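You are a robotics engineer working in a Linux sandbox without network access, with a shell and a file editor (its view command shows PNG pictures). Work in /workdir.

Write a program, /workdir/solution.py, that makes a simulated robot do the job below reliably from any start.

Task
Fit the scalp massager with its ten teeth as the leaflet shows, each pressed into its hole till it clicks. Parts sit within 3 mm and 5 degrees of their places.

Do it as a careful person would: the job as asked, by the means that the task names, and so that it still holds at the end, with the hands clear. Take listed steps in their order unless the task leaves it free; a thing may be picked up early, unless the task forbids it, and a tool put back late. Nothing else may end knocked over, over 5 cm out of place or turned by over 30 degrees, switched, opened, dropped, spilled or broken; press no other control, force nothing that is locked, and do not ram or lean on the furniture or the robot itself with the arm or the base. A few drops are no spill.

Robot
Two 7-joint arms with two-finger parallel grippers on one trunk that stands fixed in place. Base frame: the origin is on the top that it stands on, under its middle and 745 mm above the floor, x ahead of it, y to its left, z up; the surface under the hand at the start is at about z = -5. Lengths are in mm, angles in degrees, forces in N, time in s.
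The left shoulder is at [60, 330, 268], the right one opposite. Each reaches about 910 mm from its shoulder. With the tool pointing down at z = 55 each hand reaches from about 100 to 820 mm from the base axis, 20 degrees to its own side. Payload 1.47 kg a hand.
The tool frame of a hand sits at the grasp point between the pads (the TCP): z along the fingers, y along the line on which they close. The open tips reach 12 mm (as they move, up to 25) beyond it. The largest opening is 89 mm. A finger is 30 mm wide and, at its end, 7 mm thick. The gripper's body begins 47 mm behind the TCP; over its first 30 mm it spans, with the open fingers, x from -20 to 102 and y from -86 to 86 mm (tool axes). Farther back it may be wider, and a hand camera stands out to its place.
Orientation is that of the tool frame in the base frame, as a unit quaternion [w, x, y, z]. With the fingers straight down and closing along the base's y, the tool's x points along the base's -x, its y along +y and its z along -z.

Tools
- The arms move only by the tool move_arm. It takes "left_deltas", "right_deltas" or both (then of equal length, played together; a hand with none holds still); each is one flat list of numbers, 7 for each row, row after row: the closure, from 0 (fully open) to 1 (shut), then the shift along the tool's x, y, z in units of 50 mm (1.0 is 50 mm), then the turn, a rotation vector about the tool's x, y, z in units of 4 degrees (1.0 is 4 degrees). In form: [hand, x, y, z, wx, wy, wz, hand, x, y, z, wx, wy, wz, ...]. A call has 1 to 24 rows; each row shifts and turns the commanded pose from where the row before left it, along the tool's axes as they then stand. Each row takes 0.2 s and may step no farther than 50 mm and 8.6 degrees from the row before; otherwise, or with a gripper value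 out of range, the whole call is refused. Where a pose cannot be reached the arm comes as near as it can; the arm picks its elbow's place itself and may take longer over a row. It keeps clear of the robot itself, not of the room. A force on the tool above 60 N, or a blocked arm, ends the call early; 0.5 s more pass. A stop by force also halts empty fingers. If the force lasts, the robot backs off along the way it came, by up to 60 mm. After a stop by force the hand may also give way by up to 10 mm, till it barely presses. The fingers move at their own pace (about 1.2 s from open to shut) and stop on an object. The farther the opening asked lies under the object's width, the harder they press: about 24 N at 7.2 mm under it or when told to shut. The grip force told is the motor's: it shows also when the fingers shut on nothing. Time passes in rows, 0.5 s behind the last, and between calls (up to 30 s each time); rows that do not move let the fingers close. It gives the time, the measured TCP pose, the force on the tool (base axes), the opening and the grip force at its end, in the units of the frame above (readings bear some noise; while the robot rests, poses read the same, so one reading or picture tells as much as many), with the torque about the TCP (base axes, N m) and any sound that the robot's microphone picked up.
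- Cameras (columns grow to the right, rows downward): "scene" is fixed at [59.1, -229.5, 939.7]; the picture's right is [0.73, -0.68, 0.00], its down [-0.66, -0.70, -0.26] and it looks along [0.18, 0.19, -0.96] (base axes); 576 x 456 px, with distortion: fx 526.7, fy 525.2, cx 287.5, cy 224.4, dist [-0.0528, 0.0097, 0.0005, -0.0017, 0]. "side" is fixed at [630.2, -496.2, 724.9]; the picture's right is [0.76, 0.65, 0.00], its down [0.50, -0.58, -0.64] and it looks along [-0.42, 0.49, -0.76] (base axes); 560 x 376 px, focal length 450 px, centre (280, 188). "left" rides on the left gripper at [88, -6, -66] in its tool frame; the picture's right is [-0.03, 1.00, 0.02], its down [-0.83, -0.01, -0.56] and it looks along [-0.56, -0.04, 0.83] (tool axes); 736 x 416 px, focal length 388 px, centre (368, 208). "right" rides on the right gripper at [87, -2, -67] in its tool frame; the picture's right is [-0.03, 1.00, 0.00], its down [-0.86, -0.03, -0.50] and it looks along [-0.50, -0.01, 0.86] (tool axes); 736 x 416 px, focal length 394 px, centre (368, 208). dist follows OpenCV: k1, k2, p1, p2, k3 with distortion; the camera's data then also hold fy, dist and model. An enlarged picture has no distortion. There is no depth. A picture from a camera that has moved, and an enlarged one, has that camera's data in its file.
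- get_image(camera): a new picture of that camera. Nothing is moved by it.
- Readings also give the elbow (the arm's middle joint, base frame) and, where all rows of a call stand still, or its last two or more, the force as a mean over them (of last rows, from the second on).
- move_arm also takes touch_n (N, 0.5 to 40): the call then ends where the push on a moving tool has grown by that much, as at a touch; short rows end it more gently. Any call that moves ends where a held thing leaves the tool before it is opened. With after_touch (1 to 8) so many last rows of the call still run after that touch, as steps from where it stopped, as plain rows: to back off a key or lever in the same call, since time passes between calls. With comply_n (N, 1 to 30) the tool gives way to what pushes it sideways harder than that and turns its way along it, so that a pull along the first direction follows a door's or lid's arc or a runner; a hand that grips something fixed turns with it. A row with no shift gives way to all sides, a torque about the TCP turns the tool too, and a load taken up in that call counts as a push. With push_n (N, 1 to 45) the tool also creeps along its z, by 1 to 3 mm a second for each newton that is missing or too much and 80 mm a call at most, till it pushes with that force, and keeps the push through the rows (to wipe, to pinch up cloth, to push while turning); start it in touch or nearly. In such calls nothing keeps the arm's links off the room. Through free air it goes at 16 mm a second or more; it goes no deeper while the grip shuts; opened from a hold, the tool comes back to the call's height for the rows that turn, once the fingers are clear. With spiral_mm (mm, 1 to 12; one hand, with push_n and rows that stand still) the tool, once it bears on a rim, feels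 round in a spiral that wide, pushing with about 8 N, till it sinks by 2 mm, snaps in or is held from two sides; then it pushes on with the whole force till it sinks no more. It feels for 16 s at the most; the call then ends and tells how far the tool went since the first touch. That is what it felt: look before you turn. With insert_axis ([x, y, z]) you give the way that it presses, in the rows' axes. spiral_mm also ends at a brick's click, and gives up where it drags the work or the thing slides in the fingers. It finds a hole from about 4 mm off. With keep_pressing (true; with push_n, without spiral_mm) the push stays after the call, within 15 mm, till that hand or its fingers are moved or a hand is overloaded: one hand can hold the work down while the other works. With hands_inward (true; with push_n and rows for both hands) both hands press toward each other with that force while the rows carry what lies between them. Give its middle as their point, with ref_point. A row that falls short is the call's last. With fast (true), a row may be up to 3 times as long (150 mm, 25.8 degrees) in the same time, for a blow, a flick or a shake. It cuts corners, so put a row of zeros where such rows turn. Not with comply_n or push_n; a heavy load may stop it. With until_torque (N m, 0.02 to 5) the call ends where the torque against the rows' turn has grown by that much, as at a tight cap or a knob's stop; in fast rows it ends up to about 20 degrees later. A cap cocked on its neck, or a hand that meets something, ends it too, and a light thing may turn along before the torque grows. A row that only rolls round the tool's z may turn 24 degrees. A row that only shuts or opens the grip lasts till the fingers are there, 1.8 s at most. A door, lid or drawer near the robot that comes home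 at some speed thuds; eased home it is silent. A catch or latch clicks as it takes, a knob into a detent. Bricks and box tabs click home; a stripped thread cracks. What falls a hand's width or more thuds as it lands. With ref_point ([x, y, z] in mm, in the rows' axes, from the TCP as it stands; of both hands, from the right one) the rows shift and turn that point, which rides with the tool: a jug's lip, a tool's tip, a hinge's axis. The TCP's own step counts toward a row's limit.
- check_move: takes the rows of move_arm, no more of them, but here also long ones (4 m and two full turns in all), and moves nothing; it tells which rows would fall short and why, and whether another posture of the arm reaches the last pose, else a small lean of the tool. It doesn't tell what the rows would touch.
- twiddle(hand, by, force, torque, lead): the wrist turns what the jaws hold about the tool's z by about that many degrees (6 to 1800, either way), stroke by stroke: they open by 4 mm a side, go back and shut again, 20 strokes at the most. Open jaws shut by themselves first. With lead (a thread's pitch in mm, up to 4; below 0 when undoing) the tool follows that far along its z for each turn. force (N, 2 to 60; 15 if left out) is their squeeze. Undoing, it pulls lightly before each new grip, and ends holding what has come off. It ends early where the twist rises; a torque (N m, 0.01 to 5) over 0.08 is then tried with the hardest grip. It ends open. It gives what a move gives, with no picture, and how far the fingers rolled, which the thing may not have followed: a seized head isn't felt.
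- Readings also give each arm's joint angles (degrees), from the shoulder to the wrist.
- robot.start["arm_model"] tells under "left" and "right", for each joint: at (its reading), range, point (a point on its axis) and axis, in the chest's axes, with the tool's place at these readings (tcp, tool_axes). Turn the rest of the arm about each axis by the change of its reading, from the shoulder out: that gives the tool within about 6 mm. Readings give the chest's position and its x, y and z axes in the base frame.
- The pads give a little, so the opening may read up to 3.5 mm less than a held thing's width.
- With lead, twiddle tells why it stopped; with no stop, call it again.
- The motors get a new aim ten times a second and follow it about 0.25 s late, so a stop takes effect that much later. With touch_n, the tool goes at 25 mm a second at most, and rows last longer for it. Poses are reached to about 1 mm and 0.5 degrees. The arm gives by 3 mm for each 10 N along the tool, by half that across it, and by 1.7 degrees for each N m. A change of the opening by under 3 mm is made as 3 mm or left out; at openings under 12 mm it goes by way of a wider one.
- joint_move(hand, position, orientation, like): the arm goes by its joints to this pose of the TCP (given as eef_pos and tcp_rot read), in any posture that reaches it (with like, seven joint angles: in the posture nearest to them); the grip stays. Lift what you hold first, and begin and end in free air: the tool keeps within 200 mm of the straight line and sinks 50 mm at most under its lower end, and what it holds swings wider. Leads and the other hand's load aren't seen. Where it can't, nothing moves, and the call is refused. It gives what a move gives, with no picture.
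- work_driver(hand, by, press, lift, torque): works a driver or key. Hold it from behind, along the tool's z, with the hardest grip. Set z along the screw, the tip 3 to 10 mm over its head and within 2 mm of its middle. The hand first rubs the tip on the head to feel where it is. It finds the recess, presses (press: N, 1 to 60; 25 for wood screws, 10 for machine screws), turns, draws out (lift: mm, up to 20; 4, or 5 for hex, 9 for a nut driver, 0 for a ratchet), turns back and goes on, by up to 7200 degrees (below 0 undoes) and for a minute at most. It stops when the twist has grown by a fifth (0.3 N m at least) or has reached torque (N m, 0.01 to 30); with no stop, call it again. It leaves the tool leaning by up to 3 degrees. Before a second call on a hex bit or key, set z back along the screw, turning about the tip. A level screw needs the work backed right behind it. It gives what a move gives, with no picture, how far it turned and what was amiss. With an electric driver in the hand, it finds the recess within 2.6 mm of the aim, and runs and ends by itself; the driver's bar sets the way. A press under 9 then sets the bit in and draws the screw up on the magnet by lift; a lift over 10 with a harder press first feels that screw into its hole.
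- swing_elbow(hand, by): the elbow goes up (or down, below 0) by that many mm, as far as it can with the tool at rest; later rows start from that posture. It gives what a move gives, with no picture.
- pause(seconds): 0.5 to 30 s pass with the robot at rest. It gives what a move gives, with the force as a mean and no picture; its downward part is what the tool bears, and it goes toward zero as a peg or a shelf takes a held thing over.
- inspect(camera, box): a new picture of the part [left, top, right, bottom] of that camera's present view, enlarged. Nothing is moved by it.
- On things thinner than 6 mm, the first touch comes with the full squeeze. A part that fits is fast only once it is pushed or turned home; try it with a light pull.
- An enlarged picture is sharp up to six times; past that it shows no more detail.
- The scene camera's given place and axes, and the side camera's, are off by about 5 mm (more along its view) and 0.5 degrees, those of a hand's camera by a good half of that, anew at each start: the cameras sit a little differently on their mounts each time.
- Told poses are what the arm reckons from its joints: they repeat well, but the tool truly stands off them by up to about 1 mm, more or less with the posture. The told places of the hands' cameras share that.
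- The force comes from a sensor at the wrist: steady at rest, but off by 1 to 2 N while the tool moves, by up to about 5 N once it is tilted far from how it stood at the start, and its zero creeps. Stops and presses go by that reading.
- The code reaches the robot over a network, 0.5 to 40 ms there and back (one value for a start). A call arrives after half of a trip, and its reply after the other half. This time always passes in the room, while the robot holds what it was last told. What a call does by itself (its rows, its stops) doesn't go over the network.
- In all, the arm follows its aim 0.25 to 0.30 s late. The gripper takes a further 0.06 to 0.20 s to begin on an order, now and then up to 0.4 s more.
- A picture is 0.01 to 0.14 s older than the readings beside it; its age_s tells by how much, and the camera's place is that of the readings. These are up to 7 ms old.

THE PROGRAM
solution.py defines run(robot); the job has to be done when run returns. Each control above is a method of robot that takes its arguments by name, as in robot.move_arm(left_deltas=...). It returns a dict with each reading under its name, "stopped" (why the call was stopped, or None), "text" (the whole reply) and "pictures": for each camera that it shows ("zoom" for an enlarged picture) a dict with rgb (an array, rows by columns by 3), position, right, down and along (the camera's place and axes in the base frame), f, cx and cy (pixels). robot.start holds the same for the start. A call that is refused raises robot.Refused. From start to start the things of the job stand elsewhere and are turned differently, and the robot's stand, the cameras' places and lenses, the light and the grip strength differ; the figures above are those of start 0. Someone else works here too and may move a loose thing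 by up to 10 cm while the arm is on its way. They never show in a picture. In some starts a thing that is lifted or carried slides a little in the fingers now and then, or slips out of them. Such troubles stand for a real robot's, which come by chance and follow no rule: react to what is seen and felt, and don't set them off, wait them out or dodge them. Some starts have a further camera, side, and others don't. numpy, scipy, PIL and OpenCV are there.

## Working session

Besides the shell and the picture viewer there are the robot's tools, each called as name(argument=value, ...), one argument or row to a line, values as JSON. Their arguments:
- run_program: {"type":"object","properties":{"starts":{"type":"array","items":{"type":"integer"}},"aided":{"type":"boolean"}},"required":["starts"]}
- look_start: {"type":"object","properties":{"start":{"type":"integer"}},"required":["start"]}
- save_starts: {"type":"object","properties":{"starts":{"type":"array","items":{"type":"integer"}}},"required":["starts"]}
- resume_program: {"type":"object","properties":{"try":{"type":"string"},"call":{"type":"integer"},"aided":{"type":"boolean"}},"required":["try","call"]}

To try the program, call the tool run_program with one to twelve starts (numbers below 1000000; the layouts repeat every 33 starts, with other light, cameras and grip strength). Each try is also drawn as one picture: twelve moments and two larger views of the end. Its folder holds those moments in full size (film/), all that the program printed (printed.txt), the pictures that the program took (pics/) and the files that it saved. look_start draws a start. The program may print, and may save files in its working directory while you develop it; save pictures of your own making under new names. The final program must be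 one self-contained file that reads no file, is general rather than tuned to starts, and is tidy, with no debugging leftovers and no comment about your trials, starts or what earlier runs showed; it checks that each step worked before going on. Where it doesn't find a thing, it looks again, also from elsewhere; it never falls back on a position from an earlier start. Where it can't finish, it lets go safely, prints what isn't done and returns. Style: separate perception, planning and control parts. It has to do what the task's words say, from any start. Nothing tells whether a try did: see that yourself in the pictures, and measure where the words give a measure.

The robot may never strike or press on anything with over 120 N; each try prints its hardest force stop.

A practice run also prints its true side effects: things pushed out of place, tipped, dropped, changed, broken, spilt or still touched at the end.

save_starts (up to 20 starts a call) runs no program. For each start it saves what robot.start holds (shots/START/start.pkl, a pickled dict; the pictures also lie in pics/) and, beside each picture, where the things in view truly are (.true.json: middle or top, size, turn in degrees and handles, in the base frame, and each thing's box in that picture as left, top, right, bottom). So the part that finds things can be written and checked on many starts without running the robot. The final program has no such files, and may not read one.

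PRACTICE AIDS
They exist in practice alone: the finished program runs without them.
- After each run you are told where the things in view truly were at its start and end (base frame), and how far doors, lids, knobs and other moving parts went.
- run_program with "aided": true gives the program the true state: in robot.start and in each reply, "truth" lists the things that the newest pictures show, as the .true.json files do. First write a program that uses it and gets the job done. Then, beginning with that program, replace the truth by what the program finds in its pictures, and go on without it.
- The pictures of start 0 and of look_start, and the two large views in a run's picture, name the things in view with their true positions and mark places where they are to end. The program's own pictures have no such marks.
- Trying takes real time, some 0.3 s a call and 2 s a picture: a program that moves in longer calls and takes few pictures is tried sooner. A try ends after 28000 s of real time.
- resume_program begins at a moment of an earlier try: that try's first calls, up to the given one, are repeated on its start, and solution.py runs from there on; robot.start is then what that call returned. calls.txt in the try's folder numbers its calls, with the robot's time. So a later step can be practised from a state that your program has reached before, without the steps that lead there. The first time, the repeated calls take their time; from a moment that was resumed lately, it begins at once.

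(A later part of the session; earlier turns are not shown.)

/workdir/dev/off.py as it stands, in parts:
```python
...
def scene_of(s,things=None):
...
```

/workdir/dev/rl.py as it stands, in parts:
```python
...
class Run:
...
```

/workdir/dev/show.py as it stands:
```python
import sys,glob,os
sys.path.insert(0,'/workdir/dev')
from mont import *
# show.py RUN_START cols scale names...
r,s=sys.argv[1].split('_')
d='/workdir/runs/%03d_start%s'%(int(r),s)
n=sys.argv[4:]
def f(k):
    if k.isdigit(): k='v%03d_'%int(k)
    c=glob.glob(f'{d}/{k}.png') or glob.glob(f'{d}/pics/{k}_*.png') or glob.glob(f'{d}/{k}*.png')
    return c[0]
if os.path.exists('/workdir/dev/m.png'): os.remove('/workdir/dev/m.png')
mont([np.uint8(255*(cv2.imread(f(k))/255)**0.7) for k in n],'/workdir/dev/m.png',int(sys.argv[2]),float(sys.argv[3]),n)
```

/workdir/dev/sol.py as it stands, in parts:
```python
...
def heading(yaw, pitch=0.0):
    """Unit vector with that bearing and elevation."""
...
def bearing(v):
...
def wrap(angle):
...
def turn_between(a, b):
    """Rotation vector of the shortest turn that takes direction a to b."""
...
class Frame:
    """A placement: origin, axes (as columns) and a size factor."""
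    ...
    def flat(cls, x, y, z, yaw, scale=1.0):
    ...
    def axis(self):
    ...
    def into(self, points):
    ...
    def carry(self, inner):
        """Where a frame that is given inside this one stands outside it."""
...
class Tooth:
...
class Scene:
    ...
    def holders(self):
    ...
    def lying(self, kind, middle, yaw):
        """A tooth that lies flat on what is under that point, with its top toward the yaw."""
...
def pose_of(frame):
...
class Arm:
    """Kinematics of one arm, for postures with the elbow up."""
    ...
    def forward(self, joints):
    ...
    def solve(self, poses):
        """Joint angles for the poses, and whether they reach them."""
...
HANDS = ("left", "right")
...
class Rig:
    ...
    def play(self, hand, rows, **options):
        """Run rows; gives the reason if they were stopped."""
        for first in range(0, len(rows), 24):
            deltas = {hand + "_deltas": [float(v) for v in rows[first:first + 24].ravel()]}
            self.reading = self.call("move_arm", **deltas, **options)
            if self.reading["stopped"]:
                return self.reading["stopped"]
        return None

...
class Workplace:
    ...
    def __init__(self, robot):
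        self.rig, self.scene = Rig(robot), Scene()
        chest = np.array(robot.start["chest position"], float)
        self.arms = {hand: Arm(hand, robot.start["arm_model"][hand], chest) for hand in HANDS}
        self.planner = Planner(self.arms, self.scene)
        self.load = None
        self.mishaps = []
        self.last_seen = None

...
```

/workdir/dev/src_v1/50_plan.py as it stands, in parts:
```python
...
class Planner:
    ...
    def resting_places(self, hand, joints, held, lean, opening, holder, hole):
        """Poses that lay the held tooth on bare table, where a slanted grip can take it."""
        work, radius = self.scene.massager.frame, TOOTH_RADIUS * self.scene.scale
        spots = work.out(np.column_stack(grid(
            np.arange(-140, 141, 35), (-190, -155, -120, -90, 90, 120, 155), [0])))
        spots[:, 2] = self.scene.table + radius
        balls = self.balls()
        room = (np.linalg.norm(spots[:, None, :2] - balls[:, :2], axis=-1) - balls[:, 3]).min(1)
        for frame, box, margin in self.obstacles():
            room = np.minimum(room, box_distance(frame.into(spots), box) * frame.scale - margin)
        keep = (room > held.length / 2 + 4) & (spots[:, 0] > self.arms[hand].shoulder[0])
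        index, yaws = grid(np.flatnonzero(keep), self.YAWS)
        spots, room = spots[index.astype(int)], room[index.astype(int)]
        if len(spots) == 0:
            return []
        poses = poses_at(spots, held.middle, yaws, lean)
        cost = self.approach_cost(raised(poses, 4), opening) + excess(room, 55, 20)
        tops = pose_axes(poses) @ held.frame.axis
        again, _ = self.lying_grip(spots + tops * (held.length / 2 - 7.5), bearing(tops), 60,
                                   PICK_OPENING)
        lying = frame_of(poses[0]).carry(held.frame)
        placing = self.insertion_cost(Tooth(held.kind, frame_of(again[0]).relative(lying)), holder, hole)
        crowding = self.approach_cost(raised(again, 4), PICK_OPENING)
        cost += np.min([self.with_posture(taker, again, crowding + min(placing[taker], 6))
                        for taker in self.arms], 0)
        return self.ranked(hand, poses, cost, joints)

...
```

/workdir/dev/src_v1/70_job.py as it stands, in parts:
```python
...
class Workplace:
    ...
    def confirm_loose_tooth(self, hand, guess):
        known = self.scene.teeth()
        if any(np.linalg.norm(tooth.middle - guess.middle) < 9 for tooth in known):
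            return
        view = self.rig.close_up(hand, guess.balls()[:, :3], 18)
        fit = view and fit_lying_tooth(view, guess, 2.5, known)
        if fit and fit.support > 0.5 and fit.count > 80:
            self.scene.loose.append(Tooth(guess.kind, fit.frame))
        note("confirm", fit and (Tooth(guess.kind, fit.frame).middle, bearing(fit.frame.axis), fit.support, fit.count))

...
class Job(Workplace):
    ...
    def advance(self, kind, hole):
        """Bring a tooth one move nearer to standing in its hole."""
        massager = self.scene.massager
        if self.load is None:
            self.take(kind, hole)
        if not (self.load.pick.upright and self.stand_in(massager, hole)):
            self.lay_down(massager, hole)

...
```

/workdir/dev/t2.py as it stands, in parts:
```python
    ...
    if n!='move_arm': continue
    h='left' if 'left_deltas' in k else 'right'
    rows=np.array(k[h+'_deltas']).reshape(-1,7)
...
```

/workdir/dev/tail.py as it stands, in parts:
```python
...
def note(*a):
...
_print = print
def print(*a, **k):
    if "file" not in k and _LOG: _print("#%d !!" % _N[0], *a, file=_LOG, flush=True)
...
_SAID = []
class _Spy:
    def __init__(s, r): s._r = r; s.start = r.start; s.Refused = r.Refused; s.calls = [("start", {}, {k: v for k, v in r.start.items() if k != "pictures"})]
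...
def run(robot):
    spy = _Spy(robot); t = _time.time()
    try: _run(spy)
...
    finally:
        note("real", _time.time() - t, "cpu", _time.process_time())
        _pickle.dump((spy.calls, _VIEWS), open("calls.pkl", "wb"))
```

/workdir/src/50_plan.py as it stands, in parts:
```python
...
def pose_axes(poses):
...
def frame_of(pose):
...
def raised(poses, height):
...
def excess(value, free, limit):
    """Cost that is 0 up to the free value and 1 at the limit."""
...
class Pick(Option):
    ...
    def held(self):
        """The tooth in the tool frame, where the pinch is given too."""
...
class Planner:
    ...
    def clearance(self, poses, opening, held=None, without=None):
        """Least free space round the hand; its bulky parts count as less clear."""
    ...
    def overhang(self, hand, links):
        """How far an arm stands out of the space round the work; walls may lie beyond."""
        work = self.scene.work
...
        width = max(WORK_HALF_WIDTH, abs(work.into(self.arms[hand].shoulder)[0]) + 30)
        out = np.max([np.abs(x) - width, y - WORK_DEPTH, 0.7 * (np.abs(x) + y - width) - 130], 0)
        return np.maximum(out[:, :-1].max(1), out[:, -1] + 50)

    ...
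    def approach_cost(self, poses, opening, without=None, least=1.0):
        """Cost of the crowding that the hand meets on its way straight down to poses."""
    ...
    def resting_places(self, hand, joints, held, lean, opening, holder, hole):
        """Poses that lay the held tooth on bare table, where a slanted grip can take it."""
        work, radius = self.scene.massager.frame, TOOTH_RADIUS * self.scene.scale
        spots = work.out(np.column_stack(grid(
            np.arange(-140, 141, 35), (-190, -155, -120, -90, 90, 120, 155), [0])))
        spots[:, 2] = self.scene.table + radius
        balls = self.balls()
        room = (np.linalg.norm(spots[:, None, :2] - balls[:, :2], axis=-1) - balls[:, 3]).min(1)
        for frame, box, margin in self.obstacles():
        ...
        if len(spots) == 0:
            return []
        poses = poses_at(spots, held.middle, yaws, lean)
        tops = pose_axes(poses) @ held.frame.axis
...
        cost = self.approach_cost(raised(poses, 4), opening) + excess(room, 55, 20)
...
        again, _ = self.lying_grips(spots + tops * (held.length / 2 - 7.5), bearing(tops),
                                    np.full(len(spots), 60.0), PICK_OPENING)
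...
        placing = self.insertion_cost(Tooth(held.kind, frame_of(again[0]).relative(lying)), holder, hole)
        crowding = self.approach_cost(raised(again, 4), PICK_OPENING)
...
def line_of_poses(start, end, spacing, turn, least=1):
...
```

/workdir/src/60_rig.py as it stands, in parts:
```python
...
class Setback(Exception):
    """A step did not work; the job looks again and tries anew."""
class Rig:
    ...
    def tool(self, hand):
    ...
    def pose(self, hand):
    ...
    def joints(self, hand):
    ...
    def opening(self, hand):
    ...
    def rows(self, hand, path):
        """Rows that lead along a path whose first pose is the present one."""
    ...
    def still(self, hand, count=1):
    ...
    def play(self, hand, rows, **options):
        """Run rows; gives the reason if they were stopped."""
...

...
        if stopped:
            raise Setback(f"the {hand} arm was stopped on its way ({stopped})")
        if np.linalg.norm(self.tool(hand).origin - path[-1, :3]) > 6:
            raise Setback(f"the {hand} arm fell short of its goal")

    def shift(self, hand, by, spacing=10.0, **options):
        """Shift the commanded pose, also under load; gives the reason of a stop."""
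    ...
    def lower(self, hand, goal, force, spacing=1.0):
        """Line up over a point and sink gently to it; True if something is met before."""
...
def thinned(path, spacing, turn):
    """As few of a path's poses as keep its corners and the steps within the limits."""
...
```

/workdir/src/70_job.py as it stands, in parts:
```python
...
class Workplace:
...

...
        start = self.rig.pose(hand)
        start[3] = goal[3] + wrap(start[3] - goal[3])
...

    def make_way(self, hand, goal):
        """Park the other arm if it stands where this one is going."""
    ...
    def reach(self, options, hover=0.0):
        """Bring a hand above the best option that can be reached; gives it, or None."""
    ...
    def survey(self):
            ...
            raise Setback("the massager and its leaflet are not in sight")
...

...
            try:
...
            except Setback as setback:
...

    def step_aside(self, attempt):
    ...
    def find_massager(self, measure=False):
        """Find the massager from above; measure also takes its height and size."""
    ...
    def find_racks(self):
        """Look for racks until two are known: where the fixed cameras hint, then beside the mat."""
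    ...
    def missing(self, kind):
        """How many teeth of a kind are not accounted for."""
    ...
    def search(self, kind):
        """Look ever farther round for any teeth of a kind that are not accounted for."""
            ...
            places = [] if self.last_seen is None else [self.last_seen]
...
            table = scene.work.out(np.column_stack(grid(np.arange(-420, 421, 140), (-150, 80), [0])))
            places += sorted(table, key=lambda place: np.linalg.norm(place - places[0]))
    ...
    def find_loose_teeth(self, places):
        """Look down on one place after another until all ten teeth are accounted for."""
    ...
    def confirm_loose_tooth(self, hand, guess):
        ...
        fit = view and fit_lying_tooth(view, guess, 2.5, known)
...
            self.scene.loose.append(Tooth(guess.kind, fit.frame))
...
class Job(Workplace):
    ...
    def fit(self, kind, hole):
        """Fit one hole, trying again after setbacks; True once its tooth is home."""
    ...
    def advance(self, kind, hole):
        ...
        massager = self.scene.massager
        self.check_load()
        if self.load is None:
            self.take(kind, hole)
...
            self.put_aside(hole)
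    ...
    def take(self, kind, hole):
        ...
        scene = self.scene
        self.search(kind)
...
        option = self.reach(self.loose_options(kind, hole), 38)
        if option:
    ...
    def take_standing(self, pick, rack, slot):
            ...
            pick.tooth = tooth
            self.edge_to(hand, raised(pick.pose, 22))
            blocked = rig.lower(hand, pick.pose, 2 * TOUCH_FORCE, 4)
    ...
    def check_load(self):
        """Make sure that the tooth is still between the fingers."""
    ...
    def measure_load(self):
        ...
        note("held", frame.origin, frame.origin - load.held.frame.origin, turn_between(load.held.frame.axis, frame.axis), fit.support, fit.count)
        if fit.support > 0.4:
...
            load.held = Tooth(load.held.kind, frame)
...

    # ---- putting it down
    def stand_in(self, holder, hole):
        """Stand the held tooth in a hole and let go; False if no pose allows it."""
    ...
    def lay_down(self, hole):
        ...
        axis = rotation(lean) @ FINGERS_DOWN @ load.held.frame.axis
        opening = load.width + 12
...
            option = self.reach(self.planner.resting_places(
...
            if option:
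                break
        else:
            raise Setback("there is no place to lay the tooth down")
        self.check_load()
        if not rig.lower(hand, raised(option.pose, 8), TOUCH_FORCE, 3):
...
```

```bash
cd /workdir && cat > dev/ed.py <<'EOF'
class Ed:
    def __init__(s,p): s.p='/workdir/src/'+p; s.s=open(s.p).read()
    def rep(s,a,b,n=1):
        assert a in s.s,a
        s.s=s.s.replace(a,b,n); return s
    def span(s,a,b,new):
        i=s.s.index(a); j=s.s.index(b,i) if b else len(s.s); s.s=s.s[:i]+new+s.s[j:]; return s
    def __enter__(s): return s
    def __exit__(s,t,*a):
        if t is None: open(s.p,'w').write(s.s)
EOF
cd dev; python - <<'EOF'
from ed import Ed
with Ed('50_plan.py') as e:
    e.rep('''        x, y, _ = np.moveaxis(work.into(links), -1, 0)
''','''        elbow_housing = links[:, 8:9] + links[:, 0:1] - links[:, 4:5]
        x, y, _ = np.moveaxis(work.into(np.concatenate([elbow_housing, links[:, 8:]], 1)), -1, 0)
''').rep('out[:, 8:-1].max(1)','out[:, :-1].max(1)')
    e.rep('''        cost = self.approach_cost(raised(poses, 4), opening) + excess(room, 55, 20)
        tops = pose_axes(poses) @ held.frame.axis
''','''        tops = pose_axes(poses) @ held.frame.axis
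        poses = raised(poses, (held.length / 2 - radius) * np.abs(tops[:, 2]))
        cost = self.approach_cost(raised(poses, 4), opening) + excess(room, 55, 20)
        tops = heading(bearing(tops))
''').rep('''        lying = frame_of(poses[0]).carry(held.frame)
''','''        lying = self.scene.lying(held.kind, spots[0], bearing(tops[0])).frame
''')
with Ed('60_rig.py') as e:
    e.span('    def follow(self','    def shift(','''    def follow(self, hand, path, gently=False):
        """Travel through free air; gently goes slowly enough to stop at a touch."""
        path = thinned(path, 10, 2) if gently else thinned(path, 42, 8.2)
        stopped = self.play(hand, np.vstack([self.rows(hand, path), self.still(hand)]),
                            **({"touch_n": 8.0} if gently else {}))
        if stopped:
            raise Setback(f"the {hand} arm was stopped on its way ({stopped})")
        if np.linalg.norm(self.tool(hand).origin - path[-1, :3]) > 6:
            raise Setback(f"the {hand} arm fell short of its goal")

''')
with Ed('70_job.py') as e:
    e.rep('''    def make_way(self''','''    def edge_to(self, hand, goal):
        """Go straight to a pose near by, among the things."""
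        start = self.rig.pose(hand)
        start[3] = goal[3] + wrap(start[3] - goal[3])
        path = line_of_poses(start, goal, 5, 1)
        clear = self.planner.clearance(path, self.rig.opening(hand))
        if clear.min() < min(clear[0], 0) - 1:
            raise Setback(f"something is in the {hand} hand's way")
        self.rig.follow(hand, path, gently=True)

    def make_way(self''')
    e.rep('rig.go_straight(','self.edge_to(',99)
    e.rep('''        self.find_massager(measure=True)
        self.find_racks()
        self.find_loose_teeth([rack.frame.origin for rack in scene.racks])
''','''        self.persist(lambda: self.find_massager(measure=True))
        self.persist(self.find_racks)
        if len(scene.racks) == 2:
            left, right = sorted((rack.frame.origin for rack in scene.racks), key=lambda at: -at[1])
            scene.work = Frame.flat(*scene.massager.frame.origin, bearing(right - left))

    def persist(self, step, attempts=4):
        """Try a step again after setbacks; the last setback is passed on."""
        for _ in range(attempts - 1):
            try:
                return step()
            except Setback as setback:
                print(f"Trying again: {setback}.")
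        return step()
''')
    e.rep('''            places += [holder.frame.origin for holder in scene.holders()]
''','''            places += [rack.frame.origin for rack in sorted(scene.racks, key=lambda rack: len(rack.filled))]
            places += [scene.massager.frame.origin]
''')
    e.rep('''        if fit and fit.support > 0.5 and fit.count > 80:''','''        if fit and fit.support > 0.62 and fit.count > 80:''')
    e.rep('''        if not (self.load.pick.upright and self.stand_in(massager, hole)):''','''        if self.load and not (self.load.pick.upright and self.stand_in(massager, hole)):''')
    e.rep('''        if fit.support > 0.4:
            load.held = Tooth(load.held.kind, frame)
''','''        if fit.support > 0.4:
            swing = np.linalg.norm(turn_between(load.held.frame.axis, frame.axis))
            load.held = Tooth(load.held.kind, frame)
            if swing > 6:
                raise Setback("the tooth has swung in the fingers")
''')
    e.span('''        lean += turn_between(axis''','''        self.check_load()
        if not rig.lower(hand, raised(option.pose, 8)''','''        opening = load.width + 12
        for share in (1.0, 0.8, 0.6, 0.3, 0.0):
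            levelled = lean + share * turn_between(axis, heading(bearing(axis + [0.3, 0, 0] * axis[2:])))
            option = self.reach(self.planner.resting_places(
                hand, rig.joints(hand), load.held, levelled, opening, self.scene.massager, hole), 25)
            if option:
                break
        else:
            raise Setback("there is no place to lay the tooth down")
''')
    e.rep('''        self.search(kind)
''','''        self.search(kind)
        if self.missing(kind) > 0: raise SystemExit("DEV missing " + kind)  # note(
''')
with Ed('../dev/tail.py') as e:
    e.rep("    except Exception: note(_tb.format_exc()); raise\n","    except (Exception, SystemExit) as e: note(_tb.format_exc()); _print('CRASH', repr(e)[:200])\n")
    e.rep('''    _print(*a, **k)
''','''    if "file" in k: _print(*a, **k)
    elif len(_SAID) < 4 and a not in _SAID: _SAID.append(a); _print(str(a[0])[:140])
_SAID = []
''')
EOF
sh build.sh; python -c "import sol"; cat > sm.py <<'EOF'
import sys,glob,re,pickle
for d in sorted(glob.glob('/workdir/runs/%03d_*'%int(sys.argv[1])),key=lambda d:int(d.split('start')[1])):
    L=open(d+'/log.txt').read().split('\n'); ev=[]
    for l in L:
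        if '!!' in l:
            m=re.sub(r'Hole (\d) of the (\w)\w+ row: (the )?',r'\2\1 ',l.replace('!! ',''))[:int(sys.argv[2]) if len(sys.argv)>2 else 62]
            if not ev or ev[-1].split(' ',1)[1][:40]!=m.split(' ',1)[1][:40]: ev.append(m)
    print(d.split('start')[1],'snaps',sum('heard' in l and 'snap' in l for l in L),'grips',sum(' grip ' in l for l in L),'rolls',sum(' crown ' in l for l in L),L[-2],'CRASH' if any('Traceback' in l for l in L) else '','|',' | '.join(ev[:7]))
EOF
```

```text
(no output)
```

run_program(
  starts=[1,2,3,4,5,6,7,8],
  aided=true,
)

```text
start 1: the program ran to its end; ended at 608 s after 478 calls; force stops 0; side effects: none; picture: runs/015_start1/film.png
truly, at the start (base frame, mm): long wooden tooth middle [303.0, 186.0, 28.0], turned 44.0 degrees; medium wooden tooth middle [30.0, -206.0, 24.0], turned 23.0 degrees; short wooden tooth middle [228.0, 201.0, -3.0], turned -93.0 degrees; medium wooden tooth middle [346.0, 169.0, 24.0], turned 150.0 degrees; long wooden tooth middle [69.0, -184.0, 28.0], turned 94.0 degrees; long wooden tooth middle [28.0, -161.0, 28.0], turned 111.0 degrees; medium wooden tooth middle [70.0, -228.0, 24.0], turned 65.0 degrees; short wooden tooth middle [204.0, 158.0, -3.0], turned -38.0 degrees; medium wooden tooth middle [310.0, 141.0, 24.0], turned 14.0 degrees; long wooden tooth middle [109.0, -206.0, 28.0], turned -80.0 degrees; leaflet middle [416.0, -107.0, 127.0], turned -105.0 degrees; tooth rack middle [296.0, 168.0, 1.0], turned -111.0 degrees; muslin middle [465.0, 391.0, 13.0], its own corners [[501.0, 303.0, -7.0], [541.0, 411.0, -6.0], [450.0, 462.0, -7.0], [368.0, 304.0, -7.0]], 21% lying open; wooden massager back middle [211.0, -46.0, 4.0], turned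 -118.0 degrees; green rubber mat middle [210.0, -46.0, -6.0], turned -118.0 degrees; small steel beaker middle [414.0, 541.0, 20.0], turned -122.0 degrees
truly, at the end (base frame, mm): long wooden tooth middle [257.0, 16.0, 29.0], turned 136.0 degrees; medium wooden tooth middle [231.0, 19.0, 26.0], turned -16.0 degrees; short wooden tooth middle [222.0, 3.0, 22.0], turned -147.0 degrees; medium wooden tooth middle [248.0, 0.0, 26.0], turned -163.0 degrees; long wooden tooth middle [240.0, 36.0, 29.0], turned 81.0 degrees; long wooden tooth middle [205.0, -29.0, 29.0], turned 130.0 degrees; medium wooden tooth middle [214.0, -13.0, 26.0], turned 38.0 degrees; short wooden tooth middle [239.0, -16.0, 22.0], turned 93.0 degrees; medium wooden tooth middle [231.0, -32.0, 26.0], turned -30.0 degrees; long wooden tooth middle [222.0, -48.0, 29.0], turned 117.0 degrees; wooden massager back middle [210.0, -46.0, 4.0], turned -118.0 degrees; green rubber mat middle [210.0, -46.0, -6.0], turned -118.0 degrees; leaflet middle [416.0, -107.0, 127.0], turned -105.0 degrees; tooth rack middle [296.0, 168.0, 1.0], turned -111.0 degrees; tooth rack middle [59.0, -200.0, 1.0], turned -119.0 degrees; muslin middle [465.0, 391.0, 13.0], its own corners [[501.0, 303.0, -7.0], [541.0, 411.0, -6.0], [450.0, 462.0, -7.0], [368.0, 304.0, -7.0]], 21% lying open
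Hole 5 of the near row: the tooth has swung in the fingers.

start 2: the program ran to its end; ended at 603 s after 501 calls; force stops 0; side effects: none; picture: runs/015_start2/film.png
truly, at the start (base frame, mm): long wooden tooth middle [93.0, -30.0, 30.0], turned 29.0 degrees; medium wooden tooth middle [91.0, -77.0, 26.0], turned -95.0 degrees; short wooden tooth middle [370.0, 325.0, -3.0], turned -101.0 degrees; medium wooden tooth middle [133.0, -57.0, 26.0], turned -175.0 degrees; long wooden tooth middle [348.0, 301.0, 30.0], turned -6.0 degrees; long wooden tooth middle [173.0, -84.0, 30.0], turned 63.0 degrees; medium wooden tooth middle [388.0, 274.0, 26.0], turned -65.0 degrees; short wooden tooth middle [412.0, 211.0, -3.0], turned 47.0 degrees; medium wooden tooth middle [131.0, -104.0, 26.0], turned 157.0 degrees; long wooden tooth middle [345.0, 255.0, 30.0], turned 107.0 degrees; leaflet middle [426.0, -22.0, 125.0], turned -119.0 degrees; wooden massager back middle [252.0, 105.0, 5.0], turned -115.0 degrees; green rubber mat middle [251.0, 104.0, -5.0], turned -115.0 degrees; tooth rack middle [337.0, 285.0, 2.0], turned -125.0 degrees; orange rice basket middle [464.0, 655.0, 14.0], turned -121.0 degrees; muslin middle [542.0, 470.0, 14.0], its own corners [[573.0, 379.0, -7.0], [620.0, 485.0, -6.0], [533.0, 542.0, -7.0], [440.0, 390.0, -7.0]], 21% lying open
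truly, at the end (base frame, mm): long wooden tooth middle [246.0, 123.0, 31.0], turned 96.0 degrees; medium wooden tooth middle [254.0, 140.0, 27.0], turned 138.0 degrees; short wooden tooth middle [262.0, 157.0, 23.0], turned 95.0 degrees; medium wooden tooth middle [273.0, 121.0, 27.0], turned 54.0 degrees; long wooden tooth middle [265.0, 103.0, 31.0], turned -121.0 degrees; long wooden tooth middle [278.0, 191.0, 31.0], turned 69.0 degrees; medium wooden tooth middle [289.0, 155.0, 27.0], turned -2.0 degrees; short wooden tooth middle [281.0, 138.0, 23.0], turned -17.0 degrees; medium wooden tooth middle [270.0, 174.0, 27.0], turned 162.0 degrees; long wooden tooth middle [297.0, 172.0, 31.0], turned -170.0 degrees; wooden massager back middle [252.0, 105.0, 5.0], turned -115.0 degrees; green rubber mat middle [251.0, 104.0, -5.0], turned -115.0 degrees; tooth rack middle [337.0, 285.0, 2.0], turned -125.0 degrees; leaflet middle [426.0, -22.0, 125.0], turned -119.0 degrees; tooth rack middle [122.0, -74.0, 2.0], turned -124.0 degrees; muslin middle [542.0, 470.0, 14.0], its own corners [[573.0, 379.0, -7.0], [620.0, 485.0, -6.0], [533.0, 542.0, -7.0], [440.0, 390.0, -7.0]], 21% lying open
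Trying again: the left arm fell short of its goal.

start 3: the program ran to its end; ended at 563 s after 407 calls; force stops 0; side effects: none; picture: runs/015_start3/film.png
truly, at the start (base frame, mm): long wooden tooth middle [288.0, -304.0, 30.0], turned 136.0 degrees; medium wooden tooth middle [316.0, 76.0, 25.0], turned 62.0 degrees; short wooden tooth middle [192.0, 135.0, -5.0], turned 89.0 degrees; medium wooden tooth middle [315.0, -345.0, 25.0], turned 172.0 degrees; long wooden tooth middle [216.0, 63.0, 30.0], turned -144.0 degrees; long wooden tooth middle [236.0, 108.0, 30.0], turned 87.0 degrees; medium wooden tooth middle [286.0, 114.0, 25.0], turned -107.0 degrees; short wooden tooth middle [184.0, 101.0, -5.0], turned 97.0 degrees; medium wooden tooth middle [266.0, 69.0, 25.0], turned 71.0 degrees; long wooden tooth middle [264.0, -347.0, 30.0], turned 149.0 degrees; leaflet middle [520.0, -18.0, 130.0], turned -67.0 degrees; tooth rack middle [314.0, -324.0, 0.0], turned 92.0 degrees; wooden massager back middle [273.0, -107.0, 3.0], turned -83.0 degrees; green rubber mat middle [274.0, -108.0, -8.0], turned -83.0 degrees; tooth rack middle [264.0, 90.0, 0.0], turned 97.0 degrees; muslin middle [255.0, 383.0, 11.0], its own corners [[339.0, 337.0, -9.0], [302.0, 446.0, -8.0], [199.0, 430.0, -9.0], [233.0, 255.0, -9.0]], 21% lying open
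truly, at the end (base frame, mm): long wooden tooth middle [250.0, -15.0, 30.0], turned 173.0 degrees; medium wooden tooth middle [279.0, -42.0, 26.0], turned 144.0 degrees; short wooden tooth middle [282.0, -62.0, 22.0], turned -143.0 degrees; medium wooden tooth middle [257.0, -75.0, 26.0], turned 114.0 degrees; long wooden tooth middle [277.0, -22.0, 30.0], turned 75.0 degrees; long wooden tooth middle [286.0, -101.0, 30.0], turned 63.0 degrees; medium wooden tooth middle [252.0, -35.0, 26.0], turned -28.0 degrees; short wooden tooth middle [254.0, -55.0, 22.0], turned -174.0 degrees; medium wooden tooth middle [284.0, -82.0, 26.0], turned 20.0 degrees; long wooden tooth middle [259.0, -95.0, 30.0], turned -118.0 degrees; wooden massager back middle [274.0, -107.0, 3.0], turned -83.0 degrees; green rubber mat middle [274.0, -108.0, -8.0], turned -83.0 degrees; tooth rack middle [264.0, 90.0, 0.0], turned 97.0 degrees; tooth rack middle [314.0, -324.0, 0.0], turned 92.0 degrees; leaflet middle [520.0, -18.0, 130.0], turned -67.0 degrees; muslin middle [255.0, 383.0, 11.0], its own corners [[339.0, 337.0, -9.0], [302.0, 446.0, -8.0], [199.0, 430.0, -9.0], [233.0, 255.0, -9.0]], 21% lying open

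start 4: the program ran to its end; ended at 443 s after 303 calls; force stops 0; side effects: none; picture: runs/015_start4/film.png
truly, at the start (base frame, mm): long wooden tooth middle [232.0, 310.0, 29.0], turned 83.0 degrees; medium wooden tooth middle [261.0, -87.0, 25.0], turned 15.0 degrees; short wooden tooth middle [211.0, 378.0, -3.0], turned -12.0 degrees; medium wooden tooth middle [270.0, -42.0, 25.0], turned 85.0 degrees; long wooden tooth middle [206.0, 348.0, 29.0], turned 84.0 degrees; long wooden tooth middle [253.0, 351.0, 29.0], turned -95.0 degrees; medium wooden tooth middle [181.0, -74.0, 25.0], turned -7.0 degrees; short wooden tooth middle [278.0, 348.0, -3.0], turned 84.0 degrees; medium wooden tooth middle [217.0, -103.0, 25.0], turned -135.0 degrees; long wooden tooth middle [226.0, -58.0, 29.0], turned 9.0 degrees; small steel beaker middle [95.0, 737.0, 19.0], turned -57.0 degrees; orange rice basket middle [0.0, 718.0, 12.0], turned -141.0 degrees; leaflet middle [492.0, 99.0, 118.0], turned -75.0 degrees; teal soaking cup middle [101.0, 884.0, 16.0], turned -97.0 degrees; muslin middle [218.0, 619.0, 13.0], its own corners [[299.0, 569.0, -7.0], [269.0, 680.0, -6.0], [165.0, 669.0, -7.0], [190.0, 493.0, -7.0]], 21% lying open; yellow coarse sieve middle [-113.0, 800.0, 4.0], turned -120.0 degrees
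truly, at the end (base frame, mm): long wooden tooth middle [232.0, 310.0, 29.0], turned 83.0 degrees; medium wooden tooth middle [222.0, 154.0, 26.0], turned -73.0 degrees; short wooden tooth middle [196.0, 181.0, 22.0], turned -88.0 degrees; medium wooden tooth middle [221.0, 191.0, 26.0], turned 133.0 degrees; long wooden tooth middle [206.0, 348.0, 29.0], turned 84.0 degrees; long wooden tooth middle [253.0, 351.0, 29.0], turned -95.0 degrees; medium wooden tooth middle [195.0, 199.0, 26.0], turned 132.0 degrees; short wooden tooth middle [221.0, 172.0, 22.0], turned 135.0 degrees; medium wooden tooth middle [217.0, -103.0, 25.0], turned -135.0 degrees; long wooden tooth middle [226.0, -58.0, 29.0], turned 9.0 degrees; tooth rack middle [232.0, -77.0, 2.0], turned -70.0 degrees; orange rice basket middle [0.0, 718.0, 12.0], turned -141.0 degrees; leaflet middle [492.0, 99.0, 118.0], turned -75.0 degrees; green rubber mat middle [210.0, 128.0, -6.0], turned -86.0 degrees; wooden massager back middle [211.0, 131.0, 4.0], turned -87.0 degrees; small steel beaker middle [95.0, 737.0, 19.0], turned -57.0 degrees
Hole 4 of the near row: the right arm was stopped on its way (stopped in row 10 (right hand): the arm was blocked (forearm on something outs
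Hole 4 of the near row: the right arm was stopped on its way (stopped in row 3 (right hand): the arm was blocked (forearm on something outsi
Hole 4 of the near row: the right arm was stopped on its way (stopped in row 2 (right hand): the arm was blocked (forearm on something outsi

start 5: the program ran to its end; ended at 572 s after 403 calls; force stops 0; side effects: none; picture: runs/015_start5/film.png
truly, at the start (base frame, mm): long wooden tooth middle [272.0, 92.0, 36.0], turned 26.0 degrees; medium wooden tooth middle [319.0, 94.0, 32.0], turned 92.0 degrees; short wooden tooth middle [195.0, 147.0, 3.0], turned -79.0 degrees; medium wooden tooth middle [246.0, 131.0, 32.0], turned -105.0 degrees; long wooden tooth middle [224.0, 90.0, 36.0], turned 5.0 degrees; long wooden tooth middle [317.0, -338.0, 36.0], turned 50.0 degrees; medium wooden tooth middle [276.0, -363.0, 32.0], turned -74.0 degrees; short wooden tooth middle [297.0, 169.0, 3.0], turned -161.0 degrees; medium wooden tooth middle [276.0, -316.0, 32.0], turned -20.0 degrees; long wooden tooth middle [294.0, 133.0, 36.0], turned 172.0 degrees; leaflet middle [501.0, -187.0, 138.0], turned -89.0 degrees; tooth rack middle [307.0, -321.0, 8.0], turned 121.0 degrees; tooth rack middle [271.0, 112.0, 8.0], turned 92.0 degrees; wooden massager back middle [276.0, -80.0, 10.0], turned -85.0 degrees; green rubber mat middle [276.0, -81.0, 0.0], turned -85.0 degrees
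truly, at the end (base frame, mm): long wooden tooth middle [282.0, 0.0, 37.0], turned -134.0 degrees; medium wooden tooth middle [283.0, -18.0, 33.0], turned 36.0 degrees; short wooden tooth middle [284.0, -37.0, 29.0], turned 155.0 degrees; medium wooden tooth middle [286.0, -56.0, 33.0], turned -161.0 degrees; long wooden tooth middle [256.0, 8.0, 37.0], turned 157.0 degrees; long wooden tooth middle [262.0, -67.0, 37.0], turned -78.0 degrees; medium wooden tooth middle [258.0, -11.0, 33.0], turned 20.0 degrees; short wooden tooth middle [259.0, -30.0, 29.0], turned -71.0 degrees; medium wooden tooth middle [260.0, -48.0, 33.0], turned 75.0 degrees; long wooden tooth middle [287.0, -75.0, 37.0], turned 130.0 degrees; wooden massager back middle [275.0, -79.0, 10.0], turned -86.0 degrees; green rubber mat middle [276.0, -81.0, 0.0], turned -85.0 degrees; tooth rack middle [271.0, 112.0, 8.0], turned 92.0 degrees; muslin middle [276.0, 411.0, 20.0], its own corners [[358.0, 361.0, -1.0], [326.0, 472.0, 0.0], [222.0, 459.0, -1.0], [250.0, 284.0, -1.0]], 21% lying open; leaflet middle [501.0, -187.0, 138.0], turned -89.0 degrees; tooth rack middle [307.0, -321.0, 8.0], turned 121.0 degrees

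start 6: the program ran to its end; ended at 584 s after 419 calls; force stops 0; side effects: none; picture: runs/015_start6/film.png
truly, at the start (base frame, mm): long wooden tooth middle [230.0, 88.0, 33.0], turned -49.0 degrees; medium wooden tooth middle [309.0, -290.0, 29.0], turned 31.0 degrees; short wooden tooth middle [185.0, 61.0, -1.0], turned -62.0 degrees; medium wooden tooth middle [275.0, 107.0, 29.0], turned -73.0 degrees; long wooden tooth middle [192.0, 116.0, 33.0], turned -137.0 degrees; long wooden tooth middle [356.0, -278.0, 33.0], turned 162.0 degrees; medium wooden tooth middle [343.0, -323.0, 29.0], turned -131.0 degrees; short wooden tooth middle [380.0, 68.0, 0.0], turned 7.0 degrees; medium wooden tooth middle [282.0, 155.0, 29.0], turned 143.0 degrees; long wooden tooth middle [237.0, 135.0, 33.0], turned -129.0 degrees; leaflet middle [539.0, -110.0, 125.0], turned -78.0 degrees; tooth rack middle [314.0, -310.0, 4.0], turned -76.0 degrees; wooden massager back middle [267.0, -95.0, 6.0], turned -82.0 degrees; green rubber mat middle [268.0, -96.0, -4.0], turned -82.0 degrees; tooth rack middle [245.0, 117.0, 4.0], turned -67.0 degrees; muslin middle [239.0, 395.0, 16.0], its own corners [[324.0, 351.0, -5.0], [285.0, 459.0, -4.0], [183.0, 441.0, -5.0], [220.0, 267.0, -5.0]], 21% lying open
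truly, at the end (base frame, mm): long wooden tooth middle [281.0, -89.0, 34.0], turned -70.0 degrees; medium wooden tooth middle [252.0, -64.0, 29.0], turned -66.0 degrees; short wooden tooth middle [249.0, -45.0, 25.0], turned 170.0 degrees; medium wooden tooth middle [273.0, -32.0, 29.0], turned 24.0 degrees; long wooden tooth middle [254.0, -83.0, 34.0], turned -159.0 degrees; long wooden tooth middle [271.0, -12.0, 34.0], turned -119.0 degrees; medium wooden tooth middle [247.0, -25.0, 29.0], turned -77.0 degrees; short wooden tooth middle [276.0, -51.0, 25.0], turned 23.0 degrees; medium wooden tooth middle [278.0, -70.0, 29.0], turned 77.0 degrees; long wooden tooth middle [244.0, -6.0, 34.0], turned -4.0 degrees; wooden massager back middle [269.0, -95.0, 6.0], turned -82.0 degrees; green rubber mat middle [268.0, -96.0, -4.0], turned -82.0 degrees; tooth rack middle [245.0, 117.0, 4.0], turned -67.0 degrees; tooth rack middle [314.0, -310.0, 4.0], turned -76.0 degrees; leaflet middle [539.0, -110.0, 125.0], turned -78.0 degrees

start 7: the program ran to its end; ended at 580 s after 385 calls; force stops 0; side effects: none; picture: runs/015_start7/film.png
truly, at the start (base frame, mm): long wooden tooth middle [211.0, 372.0, 31.0], turned -35.0 degrees; medium wooden tooth middle [264.0, 302.0, 27.0], turned 156.0 degrees; short wooden tooth middle [228.0, -80.0, 23.0], turned -156.0 degrees; medium wooden tooth middle [248.0, -126.0, 27.0], turned 176.0 degrees; long wooden tooth middle [257.0, 352.0, 31.0], turned 168.0 degrees; long wooden tooth middle [178.0, -73.0, 31.0], turned -158.0 degrees; medium wooden tooth middle [304.0, 331.0, 27.0], turned 11.0 degrees; short wooden tooth middle [325.0, 286.0, -3.0], turned 52.0 degrees; medium wooden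 tooth middle [279.0, -88.0, 27.0], turned -75.0 degrees; long wooden tooth middle [197.0, -119.0, 31.0], turned 60.0 degrees; leaflet middle [506.0, 93.0, 119.0], turned -91.0 degrees; muslin middle [312.0, 607.0, 13.0], its own corners [[384.0, 544.0, -8.0], [373.0, 658.0, -7.0], [269.0, 665.0, -8.0], [263.0, 487.0, -8.0]], 21% lying open; tooth rack middle [249.0, 332.0, 2.0], turned -114.0 degrees; wooden massager back middle [235.0, 112.0, 4.0], turned -101.0 degrees; green rubber mat middle [235.0, 111.0, -6.0], turned -101.0 degrees; tooth rack middle [225.0, -101.0, 2.0], turned -98.0 degrees
truly, at the end (base frame, mm): long wooden tooth middle [210.0, 373.0, 31.0], turned -34.0 degrees; medium wooden tooth middle [263.0, 303.0, 27.0], turned 156.0 degrees; short wooden tooth middle [232.0, 167.0, 24.0], turned -119.0 degrees; medium wooden tooth middle [248.0, -126.0, 27.0], turned 176.0 degrees; long wooden tooth middle [256.0, 352.0, 31.0], turned 169.0 degrees; long wooden tooth middle [178.0, -73.0, 31.0], turned -158.0 degrees; medium wooden tooth middle [303.0, 332.0, 27.0], turned 11.0 degrees; short wooden tooth middle [256.0, 152.0, 24.0], turned -12.0 degrees; medium wooden tooth middle [279.0, -88.0, 27.0], turned -75.0 degrees; long wooden tooth middle [197.0, -119.0, 31.0], turned 60.0 degrees; tooth rack middle [225.0, -101.0, 2.0], turned -98.0 degrees; green rubber mat middle [235.0, 111.0, -6.0], turned -101.0 degrees; wooden massager back middle [235.0, 111.0, 4.0], turned -101.0 degrees
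Hole 2 of the far row: the right arm was stopped on its way (stopped in row 11 (right hand): the arm was blocked (forearm on something outsi
Hole 2 of the far row: the right arm was stopped on its way (stopped in row 2 (right hand): the arm was blocked (forearm on something outsid
Hole 2 of the far row: the right arm was stopped on its way (stopped in row 4 (right hand): the arm was blocked; the commanded pose is now t
CRASH SystemExit('DEV missing medium')

start 8: the program ran to its end; ended at 534 s after 382 calls; force stops 0; side effects: none; picture: runs/015_start8/film.png
truly, at the start (base frame, mm): long wooden tooth middle [285.0, 260.0, 31.0], turned 56.0 degrees; medium wooden tooth middle [371.0, 252.0, 27.0], turned 146.0 degrees; short wooden tooth middle [97.0, -101.0, 23.0], turned 48.0 degrees; medium wooden tooth middle [97.0, -51.0, 27.0], turned 89.0 degrees; long wooden tooth middle [327.0, 231.0, 31.0], turned -104.0 degrees; long wooden tooth middle [330.0, 281.0, 31.0], turned -145.0 degrees; medium wooden tooth middle [141.0, -127.0, 27.0], turned 114.0 degrees; short wooden tooth middle [433.0, 260.0, -3.0], turned -34.0 degrees; medium wooden tooth middle [368.0, 203.0, 27.0], turned -75.0 degrees; long wooden tooth middle [53.0, -75.0, 31.0], turned 52.0 degrees; leaflet middle [473.0, 55.0, 121.0], turned -125.0 degrees; muslin middle [543.0, 461.0, 13.0], its own corners [[571.0, 369.0, -8.0], [621.0, 473.0, -7.0], [535.0, 533.0, -8.0], [439.0, 384.0, -8.0]], 21% lying open; small steel beaker middle [514.0, 611.0, 18.0], turned -106.0 degrees; orange rice basket middle [523.0, 690.0, 11.0], turned -138.0 degrees; wooden massager back middle [216.0, 95.0, 4.0], turned -127.0 degrees; tooth rack middle [339.0, 249.0, 2.0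], turned 56.0 degrees
truly, at the end (base frame, mm): long wooden tooth middle [261.0, 179.0, 32.0], turned 111.0 degrees; medium wooden tooth middle [241.0, 106.0, 28.0], turned 19.0 degrees; short wooden tooth middle [237.0, 146.0, 24.0], turned -19.0 degrees; medium wooden tooth middle [225.0, 130.0, 28.0], turned -22.0 degrees; long wooden tooth middle [277.0, 155.0, 32.0], turned -21.0 degrees; long wooden tooth middle [229.0, 90.0, 32.0], turned 101.0 degrees; medium wooden tooth middle [249.0, 163.0, 28.0], turned 94.0 degrees; short wooden tooth middle [253.0, 123.0, 24.0], turned 159.0 degrees; medium wooden tooth middle [265.0, 139.0, 28.0], turned 54.0 degrees; long wooden tooth middle [213.0, 114.0, 32.0], turned -58.0 degrees; wooden massager back middle [216.0, 95.0, 4.0], turned -127.0 degrees; green rubber mat middle [215.0, 94.0, -6.0], turned -127.0 degrees; tooth rack middle [339.0, 249.0, 2.0], turned 56.0 degrees; tooth rack middle [108.0, -82.0, 2.0], turned 59.0 degrees; leaflet middle [473.0, 55.0, 121.0], turned -125.0 degrees; muslin middle [543.0, 461.0, 13.0], its own corners [[571.0, 369.0, -8.0], [621.0, 473.0, -7.0], [535.0, 533.0, -8.0], [439.0, 384.0, -8.0]], 21% lying open
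```

```bash
cd /workdir/dev; python sm.py 15
```

```text
1 snaps 10 grips 12 rolls 1 #478 real 609.0 cpu 50.0  | #451 n5 tooth has swung in the fingers.
2 snaps 10 grips 11 rolls 2 #501 real 619.8 cpu 45.7  | #15 Trying again: the left arm fell short of its goal.
3 snaps 10 grips 12 rolls 1 #407 real 556.4 cpu 50.9  | 
4 snaps 5 grips 6 rolls 5 #303 real 448.1 cpu 61.2  | #277 n4 right arm was stopped on its way (stopped in row 10 (r
5 snaps 10 grips 12 rolls 1 #403 real 552.6 cpu 41.2  | 
6 snaps 10 grips 12 rolls 0 #419 real 571.9 cpu 36.6  | 
7 snaps 2 grips 2 rolls 0 #385 real 579.1 cpu 130.0 CRASH | #224 f2 right arm was stopped on its way (stopped in row 11 (r
8 snaps 10 grips 11 rolls 0 #382 real 531.6 cpu 36.5  | 
```

```bash
cd /workdir/dev; grep -E " rack |measured" ../runs/015_start7/log.txt | head -4| cut -c1-150; grep -B4 -A6 "#277   stop" ../runs/015_start4/log.txt | cut -c1-130; grep -B3 "#15 !!" ../runs/015_start2/log.txt | cut -c1-130;  grep -B3 -A8 "#451 !!" ../runs/015_start1/log.txt | cut -c1-130; cat > t11.py <<'EOF'
from rl import *
for run in sys.argv[1:]:
    R=Run(run); s=int(run.split('_')[1]); sc,P,st=scene_of(s); r=[k.frame.origin for k in sc.racks]; W=Frame.flat(*sc.work.origin,bearing(r[1]-r[0])); c0=0
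    print(run,'shoulder',W.into([60,-330,268]),W.yaw)
    for n,c in enumerate(R.calls):
        if c[2].get('stopped') and 'blocked' in c[2]['stopped'] and c0<4:
            c0+=1; r=c[2]; j=np.array(r['right_joint angles']); a=P.arms['right']
            print(n,j,'elbow',W.into(r['right_elbow']),'wrist',W.into(a.forward(j[None])[0][0,5]),'tcp',W.into(r['right_eef_pos']),'myIK',a.solve(pose_of(R.tool(n,'right'))[None])[0][0].round())
            if c0==1: print('   before',[cc[2]['right_joint angles'] for cc in R.calls[:n] if 'right_joint angles' in cc[2]][-1])
EOF
python t11.py 15_4 15_7 12_2 11_2
```

```text
#9 measured [235.7 112.0 13.0] -100.5 1.06 [0.608 0.904 0.645 0.929]
#15 rack [248.8 332.3 12.0] [long long medium empty long] [0.603 0.424 0.542]
#21 rack [225.4 -100.7 12.0] [long short medium long medium] [0.72 0.749]
#224   stopped stopped in row 11 (right hand): the arm was blocked (forearm on something outside); the commanded pose is now the measured one
#272   F [-0.2 0.2 8.1] [-0.278 1.14 0.151] 0
#273   heard snap
#273   F [-0.4 -0.5 9.3] [0.022 0.435 -0.649] 1
#275 option Pick left 1.7 [219.7 -99.3 57.4 240.0 -10.4 6.0] 24.0 [0 0 21.8] True
#277   stopped stopped in row 10 (right hand): the arm was blocked (forearm on something outside); the commanded pose is now the m
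#277 !! Hole 4 of the near row: the right arm was stopped on its way (stopped in row 10 (right hand): the arm was blocked (forearm
#277 option Pick left 1.7 [219.7 -99.3 57.4 240.0 -10.4 6.0] 24.0 [0 0 21.8] True
#279   stopped stopped in row 3 (right hand): the arm was blocked (forearm on something outside); the commanded pose is now the me
#279 !! Hole 4 of the near row: the right arm was stopped on its way (stopped in row 3 (right hand): the arm was blocked (forearm 
#279 option Pick left 1.7 [219.7 -99.3 57.4 240.0 -10.4 6.0] 24.0 [0 0 21.8] True
#281   stopped stopped in row 2 (right hand): the arm was blocked (forearm on something outside); the commanded pose is now the me
#6 option Option right 0.856 [299.8 75.8 92.5 300.0 26.0 15.0] None  
#9 measured [251.6 105.0 12.7] -114.7 0.998 [0.277 0.82 0.608 0.808]
#11 option Option left 0.686 [151.8 -38.7 163.2 240.0 0 0] None  
#15 !! Trying again: the left arm fell short of its goal.
#448 held [21.3 0.04 59.5] [-0.419 -0.153 -1.03] [-0.118 0.112 0.052] 0.854 118
#449 sight [near 5] [204.6 -28.1 11.1] [-0.825 0.276 0.195] [0.566 0 0.739] 139
#451 held [14.0 -0.084 61.4] [-7.3 -0.124 2.0] [0.095 -10.3 -0.002] 0.587 110
#451 !! Hole 5 of the near row: the tooth has swung in the fingers.
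#451 option Option right 0.172 [205.3 -27.3 67.8 -117.8 -12.1 6.5] None  
#454 held [21.2 -0.035 59.6] [7.2 0.049 -1.9] [-0.114 10.4 0.006] 0.858 121
#454 !! Hole 5 of the near row: the tooth has swung in the fingers.
#454 option Option right 0.194 [207.2 -23.8 67.9 -117.8 -21.3 11.5] None  
#457 held [21.3 -0.051 59.5] [0.073 -0.016 -0.115] [0.039 0.095 -0.018] 0.842 120
#458 sight [near 5] [204.7 -28.0 11.4] [0.032 0.078 0.255] [0.558 0 0.746] 137
#460 held [21.5 -0.106 59.4] [0.202 -0.054 -0.061] [-0.025 0.092 0.011] 0.514 120
#461 sight [near 5] [205.0 -28.3 11.4] [0.298 -0.333 0.066] [0.603 0 0.701] 125
15_4 shoulder [ 446.6 -181.9  268. ] -86.45750144330133
277 [-57.8  44.8 121.3 135.5 -38.6  75.3  37.9] elbow [589.1 -52.5 495. ] wrist [255.3  52.2 468.6] tcp [179.2  65.2 221.8] myIK [ 51. -20.  -0. 138.   0.  62.   4.]
   before [19.8, 47.7, 69.1, 105.0, -50.2, 64.7, 17.4]
279 [-61.1  45.9 123.5 136.1 -38.3  76.7  41.1] elbow [600.5 -61.2 493. ] wrist [267.9  52.5 474.8] tcp [192.9  69.2 228.2] myIK [ 49. -22.   0. 139.  -0.  63.   8.]
281 [-61.4  46.  124.3 136.1 -38.2  76.9  42. ] elbow [600.6 -62.1 493. ] wrist [268.1  50.  477.8] tcp [192.1  67.1 231. ] myIK [ 49. -23.   0. 139.  -0.  63.   9.]
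283 [-61.6  46.  125.1 136.2 -38.1  77.1  42.8] elbow [601.3 -63.1 493. ] wrist [267.5  46.6 480.1] tcp [191.6  65.  233.9] myIK [ 50. -23.   0. 139.  -0.  63.  10.]
15_7 shoulder [ 450.8 -150.8  268. ] -93.10833461433334
224 [  38.8  -28.5  -17.6  130.2   -4.8   87.4 -110.7] elbow [ 527.4 -211.8  548.9] wrist [370.8 103.1 548.9] tcp [342.4 123.4 292.8] myIK [  17.  -27.   -0.  130.    2.   87. -119.]
   before [62.9, -7.5, -8.6, 129.0, 23.5, 78.2, -134.5]
283 [ 23.  -31.6 -19.8 141.8 -11.1  68.8 -49.4] elbow [ 516.  -243.2  542.9] wrist [451.5  97.8 489.5] tcp [435.3 171.6 242.9] myIK [ -0. -30.   0. 142.  -0.  68. -60.]
328 [ 15.1 -40.2 -14.3 139.   -9.6  80.3 -48.7] elbow [ 510.4 -289.8  525.1] wrist [469.1  58.7 543.2] tcp [459.  134.7 296.3] myIK [ -5. -39.   0. 139.  -0.  79. -59.]
12_2 shoulder [471.8  58.9 268. ] -120.92841178762478
13 [  15.7  -41.3   -4.1  139.3    1.1   83.8 -108. ] elbow [585.9 -44.1 523. ] wrist [346.4 210.4 551.1] tcp [287.6 248.2 302.3] myIK [  10.  -41.   -0.  139.    4.   84. -111.]
   before [38.3, 9.3, 13.2, 134.6, 48.8, 35.0, -109.4]
11_2 shoulder [471.8  58.9 268. ] -120.92841178762478
21 [ 57.7 -45.7  -7.3 159.   19.6  71.  -88.5] elbow [645.3  61.2 510.2] wrist [302.   94.4 444.3] tcp [230.9  10.4 210.8] myIK [ 49. -45.  -0. 159.  24.  73. -93.]
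   before [45.6, -36.2, 30.8, 154.7, 21.1, 59.1, -15.0]
```

```bash
cd /workdir/dev; cat > t12.py <<'EOF'
from rl import *
moves=[]
for d in sorted(glob.glob('../runs/015_*')):
    run=d.split('/')[-1].replace('start',''); R=Run(run); st=R.calls[0][2]
    arms={h:Arm(h,st['arm_model'][h],np.array(st['chest position'])) for h in HANDS}; last=0; dev=[]
    for n,(name,k,r) in enumerate(R.calls):
        if name!='move_arm': continue
        h='left' if 'left_deltas' in k else 'right'; rows=np.reshape(k[h+'_deltas'],(-1,7))
        j0=np.array(R.calls[last][2][h+'_joint angles']); j1=np.array(r[h+'_joint angles'])
        if not r['stopped'] and np.abs(j1-j0).max()>15:
            moves.append((arms[h],j0,j1,rows,run,n))
            a=arms[h]; dev.append(np.linalg.norm(a.forward(a.solve(pose_of(R.tool(n,h))[None])[0])[0][0,3]-r[h+'_elbow']))
        last=n
    print(run,np.percentile(dev,[50,90,100]).round())
pickle.dump(moves,open('moves.pkl','wb'))
def sim(a,j,rows,w):
    j=j.copy()
    for row in rows:
        for _ in range(3):
            p,ax,T=a.forward(j[None]); J=np.concatenate([np.cross(ax,p[:,7:]-p[:,:7])/1000,ax],-1)[0].T
            e=np.r_[T[0]@row[1:4]*.05,T[0]@np.radians(4*row[4:])]/3
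            j+=np.degrees(w*(J.T@np.linalg.solve((J*w)@J.T+1e-6*np.eye(6),e)))
    return j
E=[]
for a,j0,j1,rows,run,n in moves:
    j=sim(a,j0,rows,np.ones(7)); el=lambda j:a.forward(j[None])[0][0,3]
    E.append((np.linalg.norm(el(j)-el(j1)),j[2]-j0[2],j1[2]-j0[2],j0[2]))
E=np.array(E); print(len(E),np.percentile(E[:,0],[50,75,90,97,100])); print(np.corrcoef(E[:,1],E[:,2])[0,1], E[np.argsort(-E[:,0])[:8]])
EOF
python t12.py; python show.py 15_7 1 0.7 15
```

```text
015_1 [ 20. 151. 290.]
015_2 [ 30. 112. 241.]
015_3 [ 33.  90. 145.]
015_4 [ 28. 144. 223.]
015_5 [ 70. 179. 282.]
015_6 [ 63. 215. 400.]
015_7 [ 50. 217. 342.]
015_8 [ 40.  84. 153.]
485 [  7.5  13.7  21.8  31.2 240.6]
0.9905689282431166 [[240.6  61.5  80.   -5.2]
 [157.1  93.7  66.9   1.7]
 [156.8  -3.2  51.6  18.5]
 [ 89.2  81.9  66.5   9. ]
 [ 73.8  24.3  18.2  12.7]
 [ 70.2  58.5  34.   32.2]
 [ 49.9  51.   50.3  18.4]
 [ 40.9  35.8  12.4 139.9]]
```

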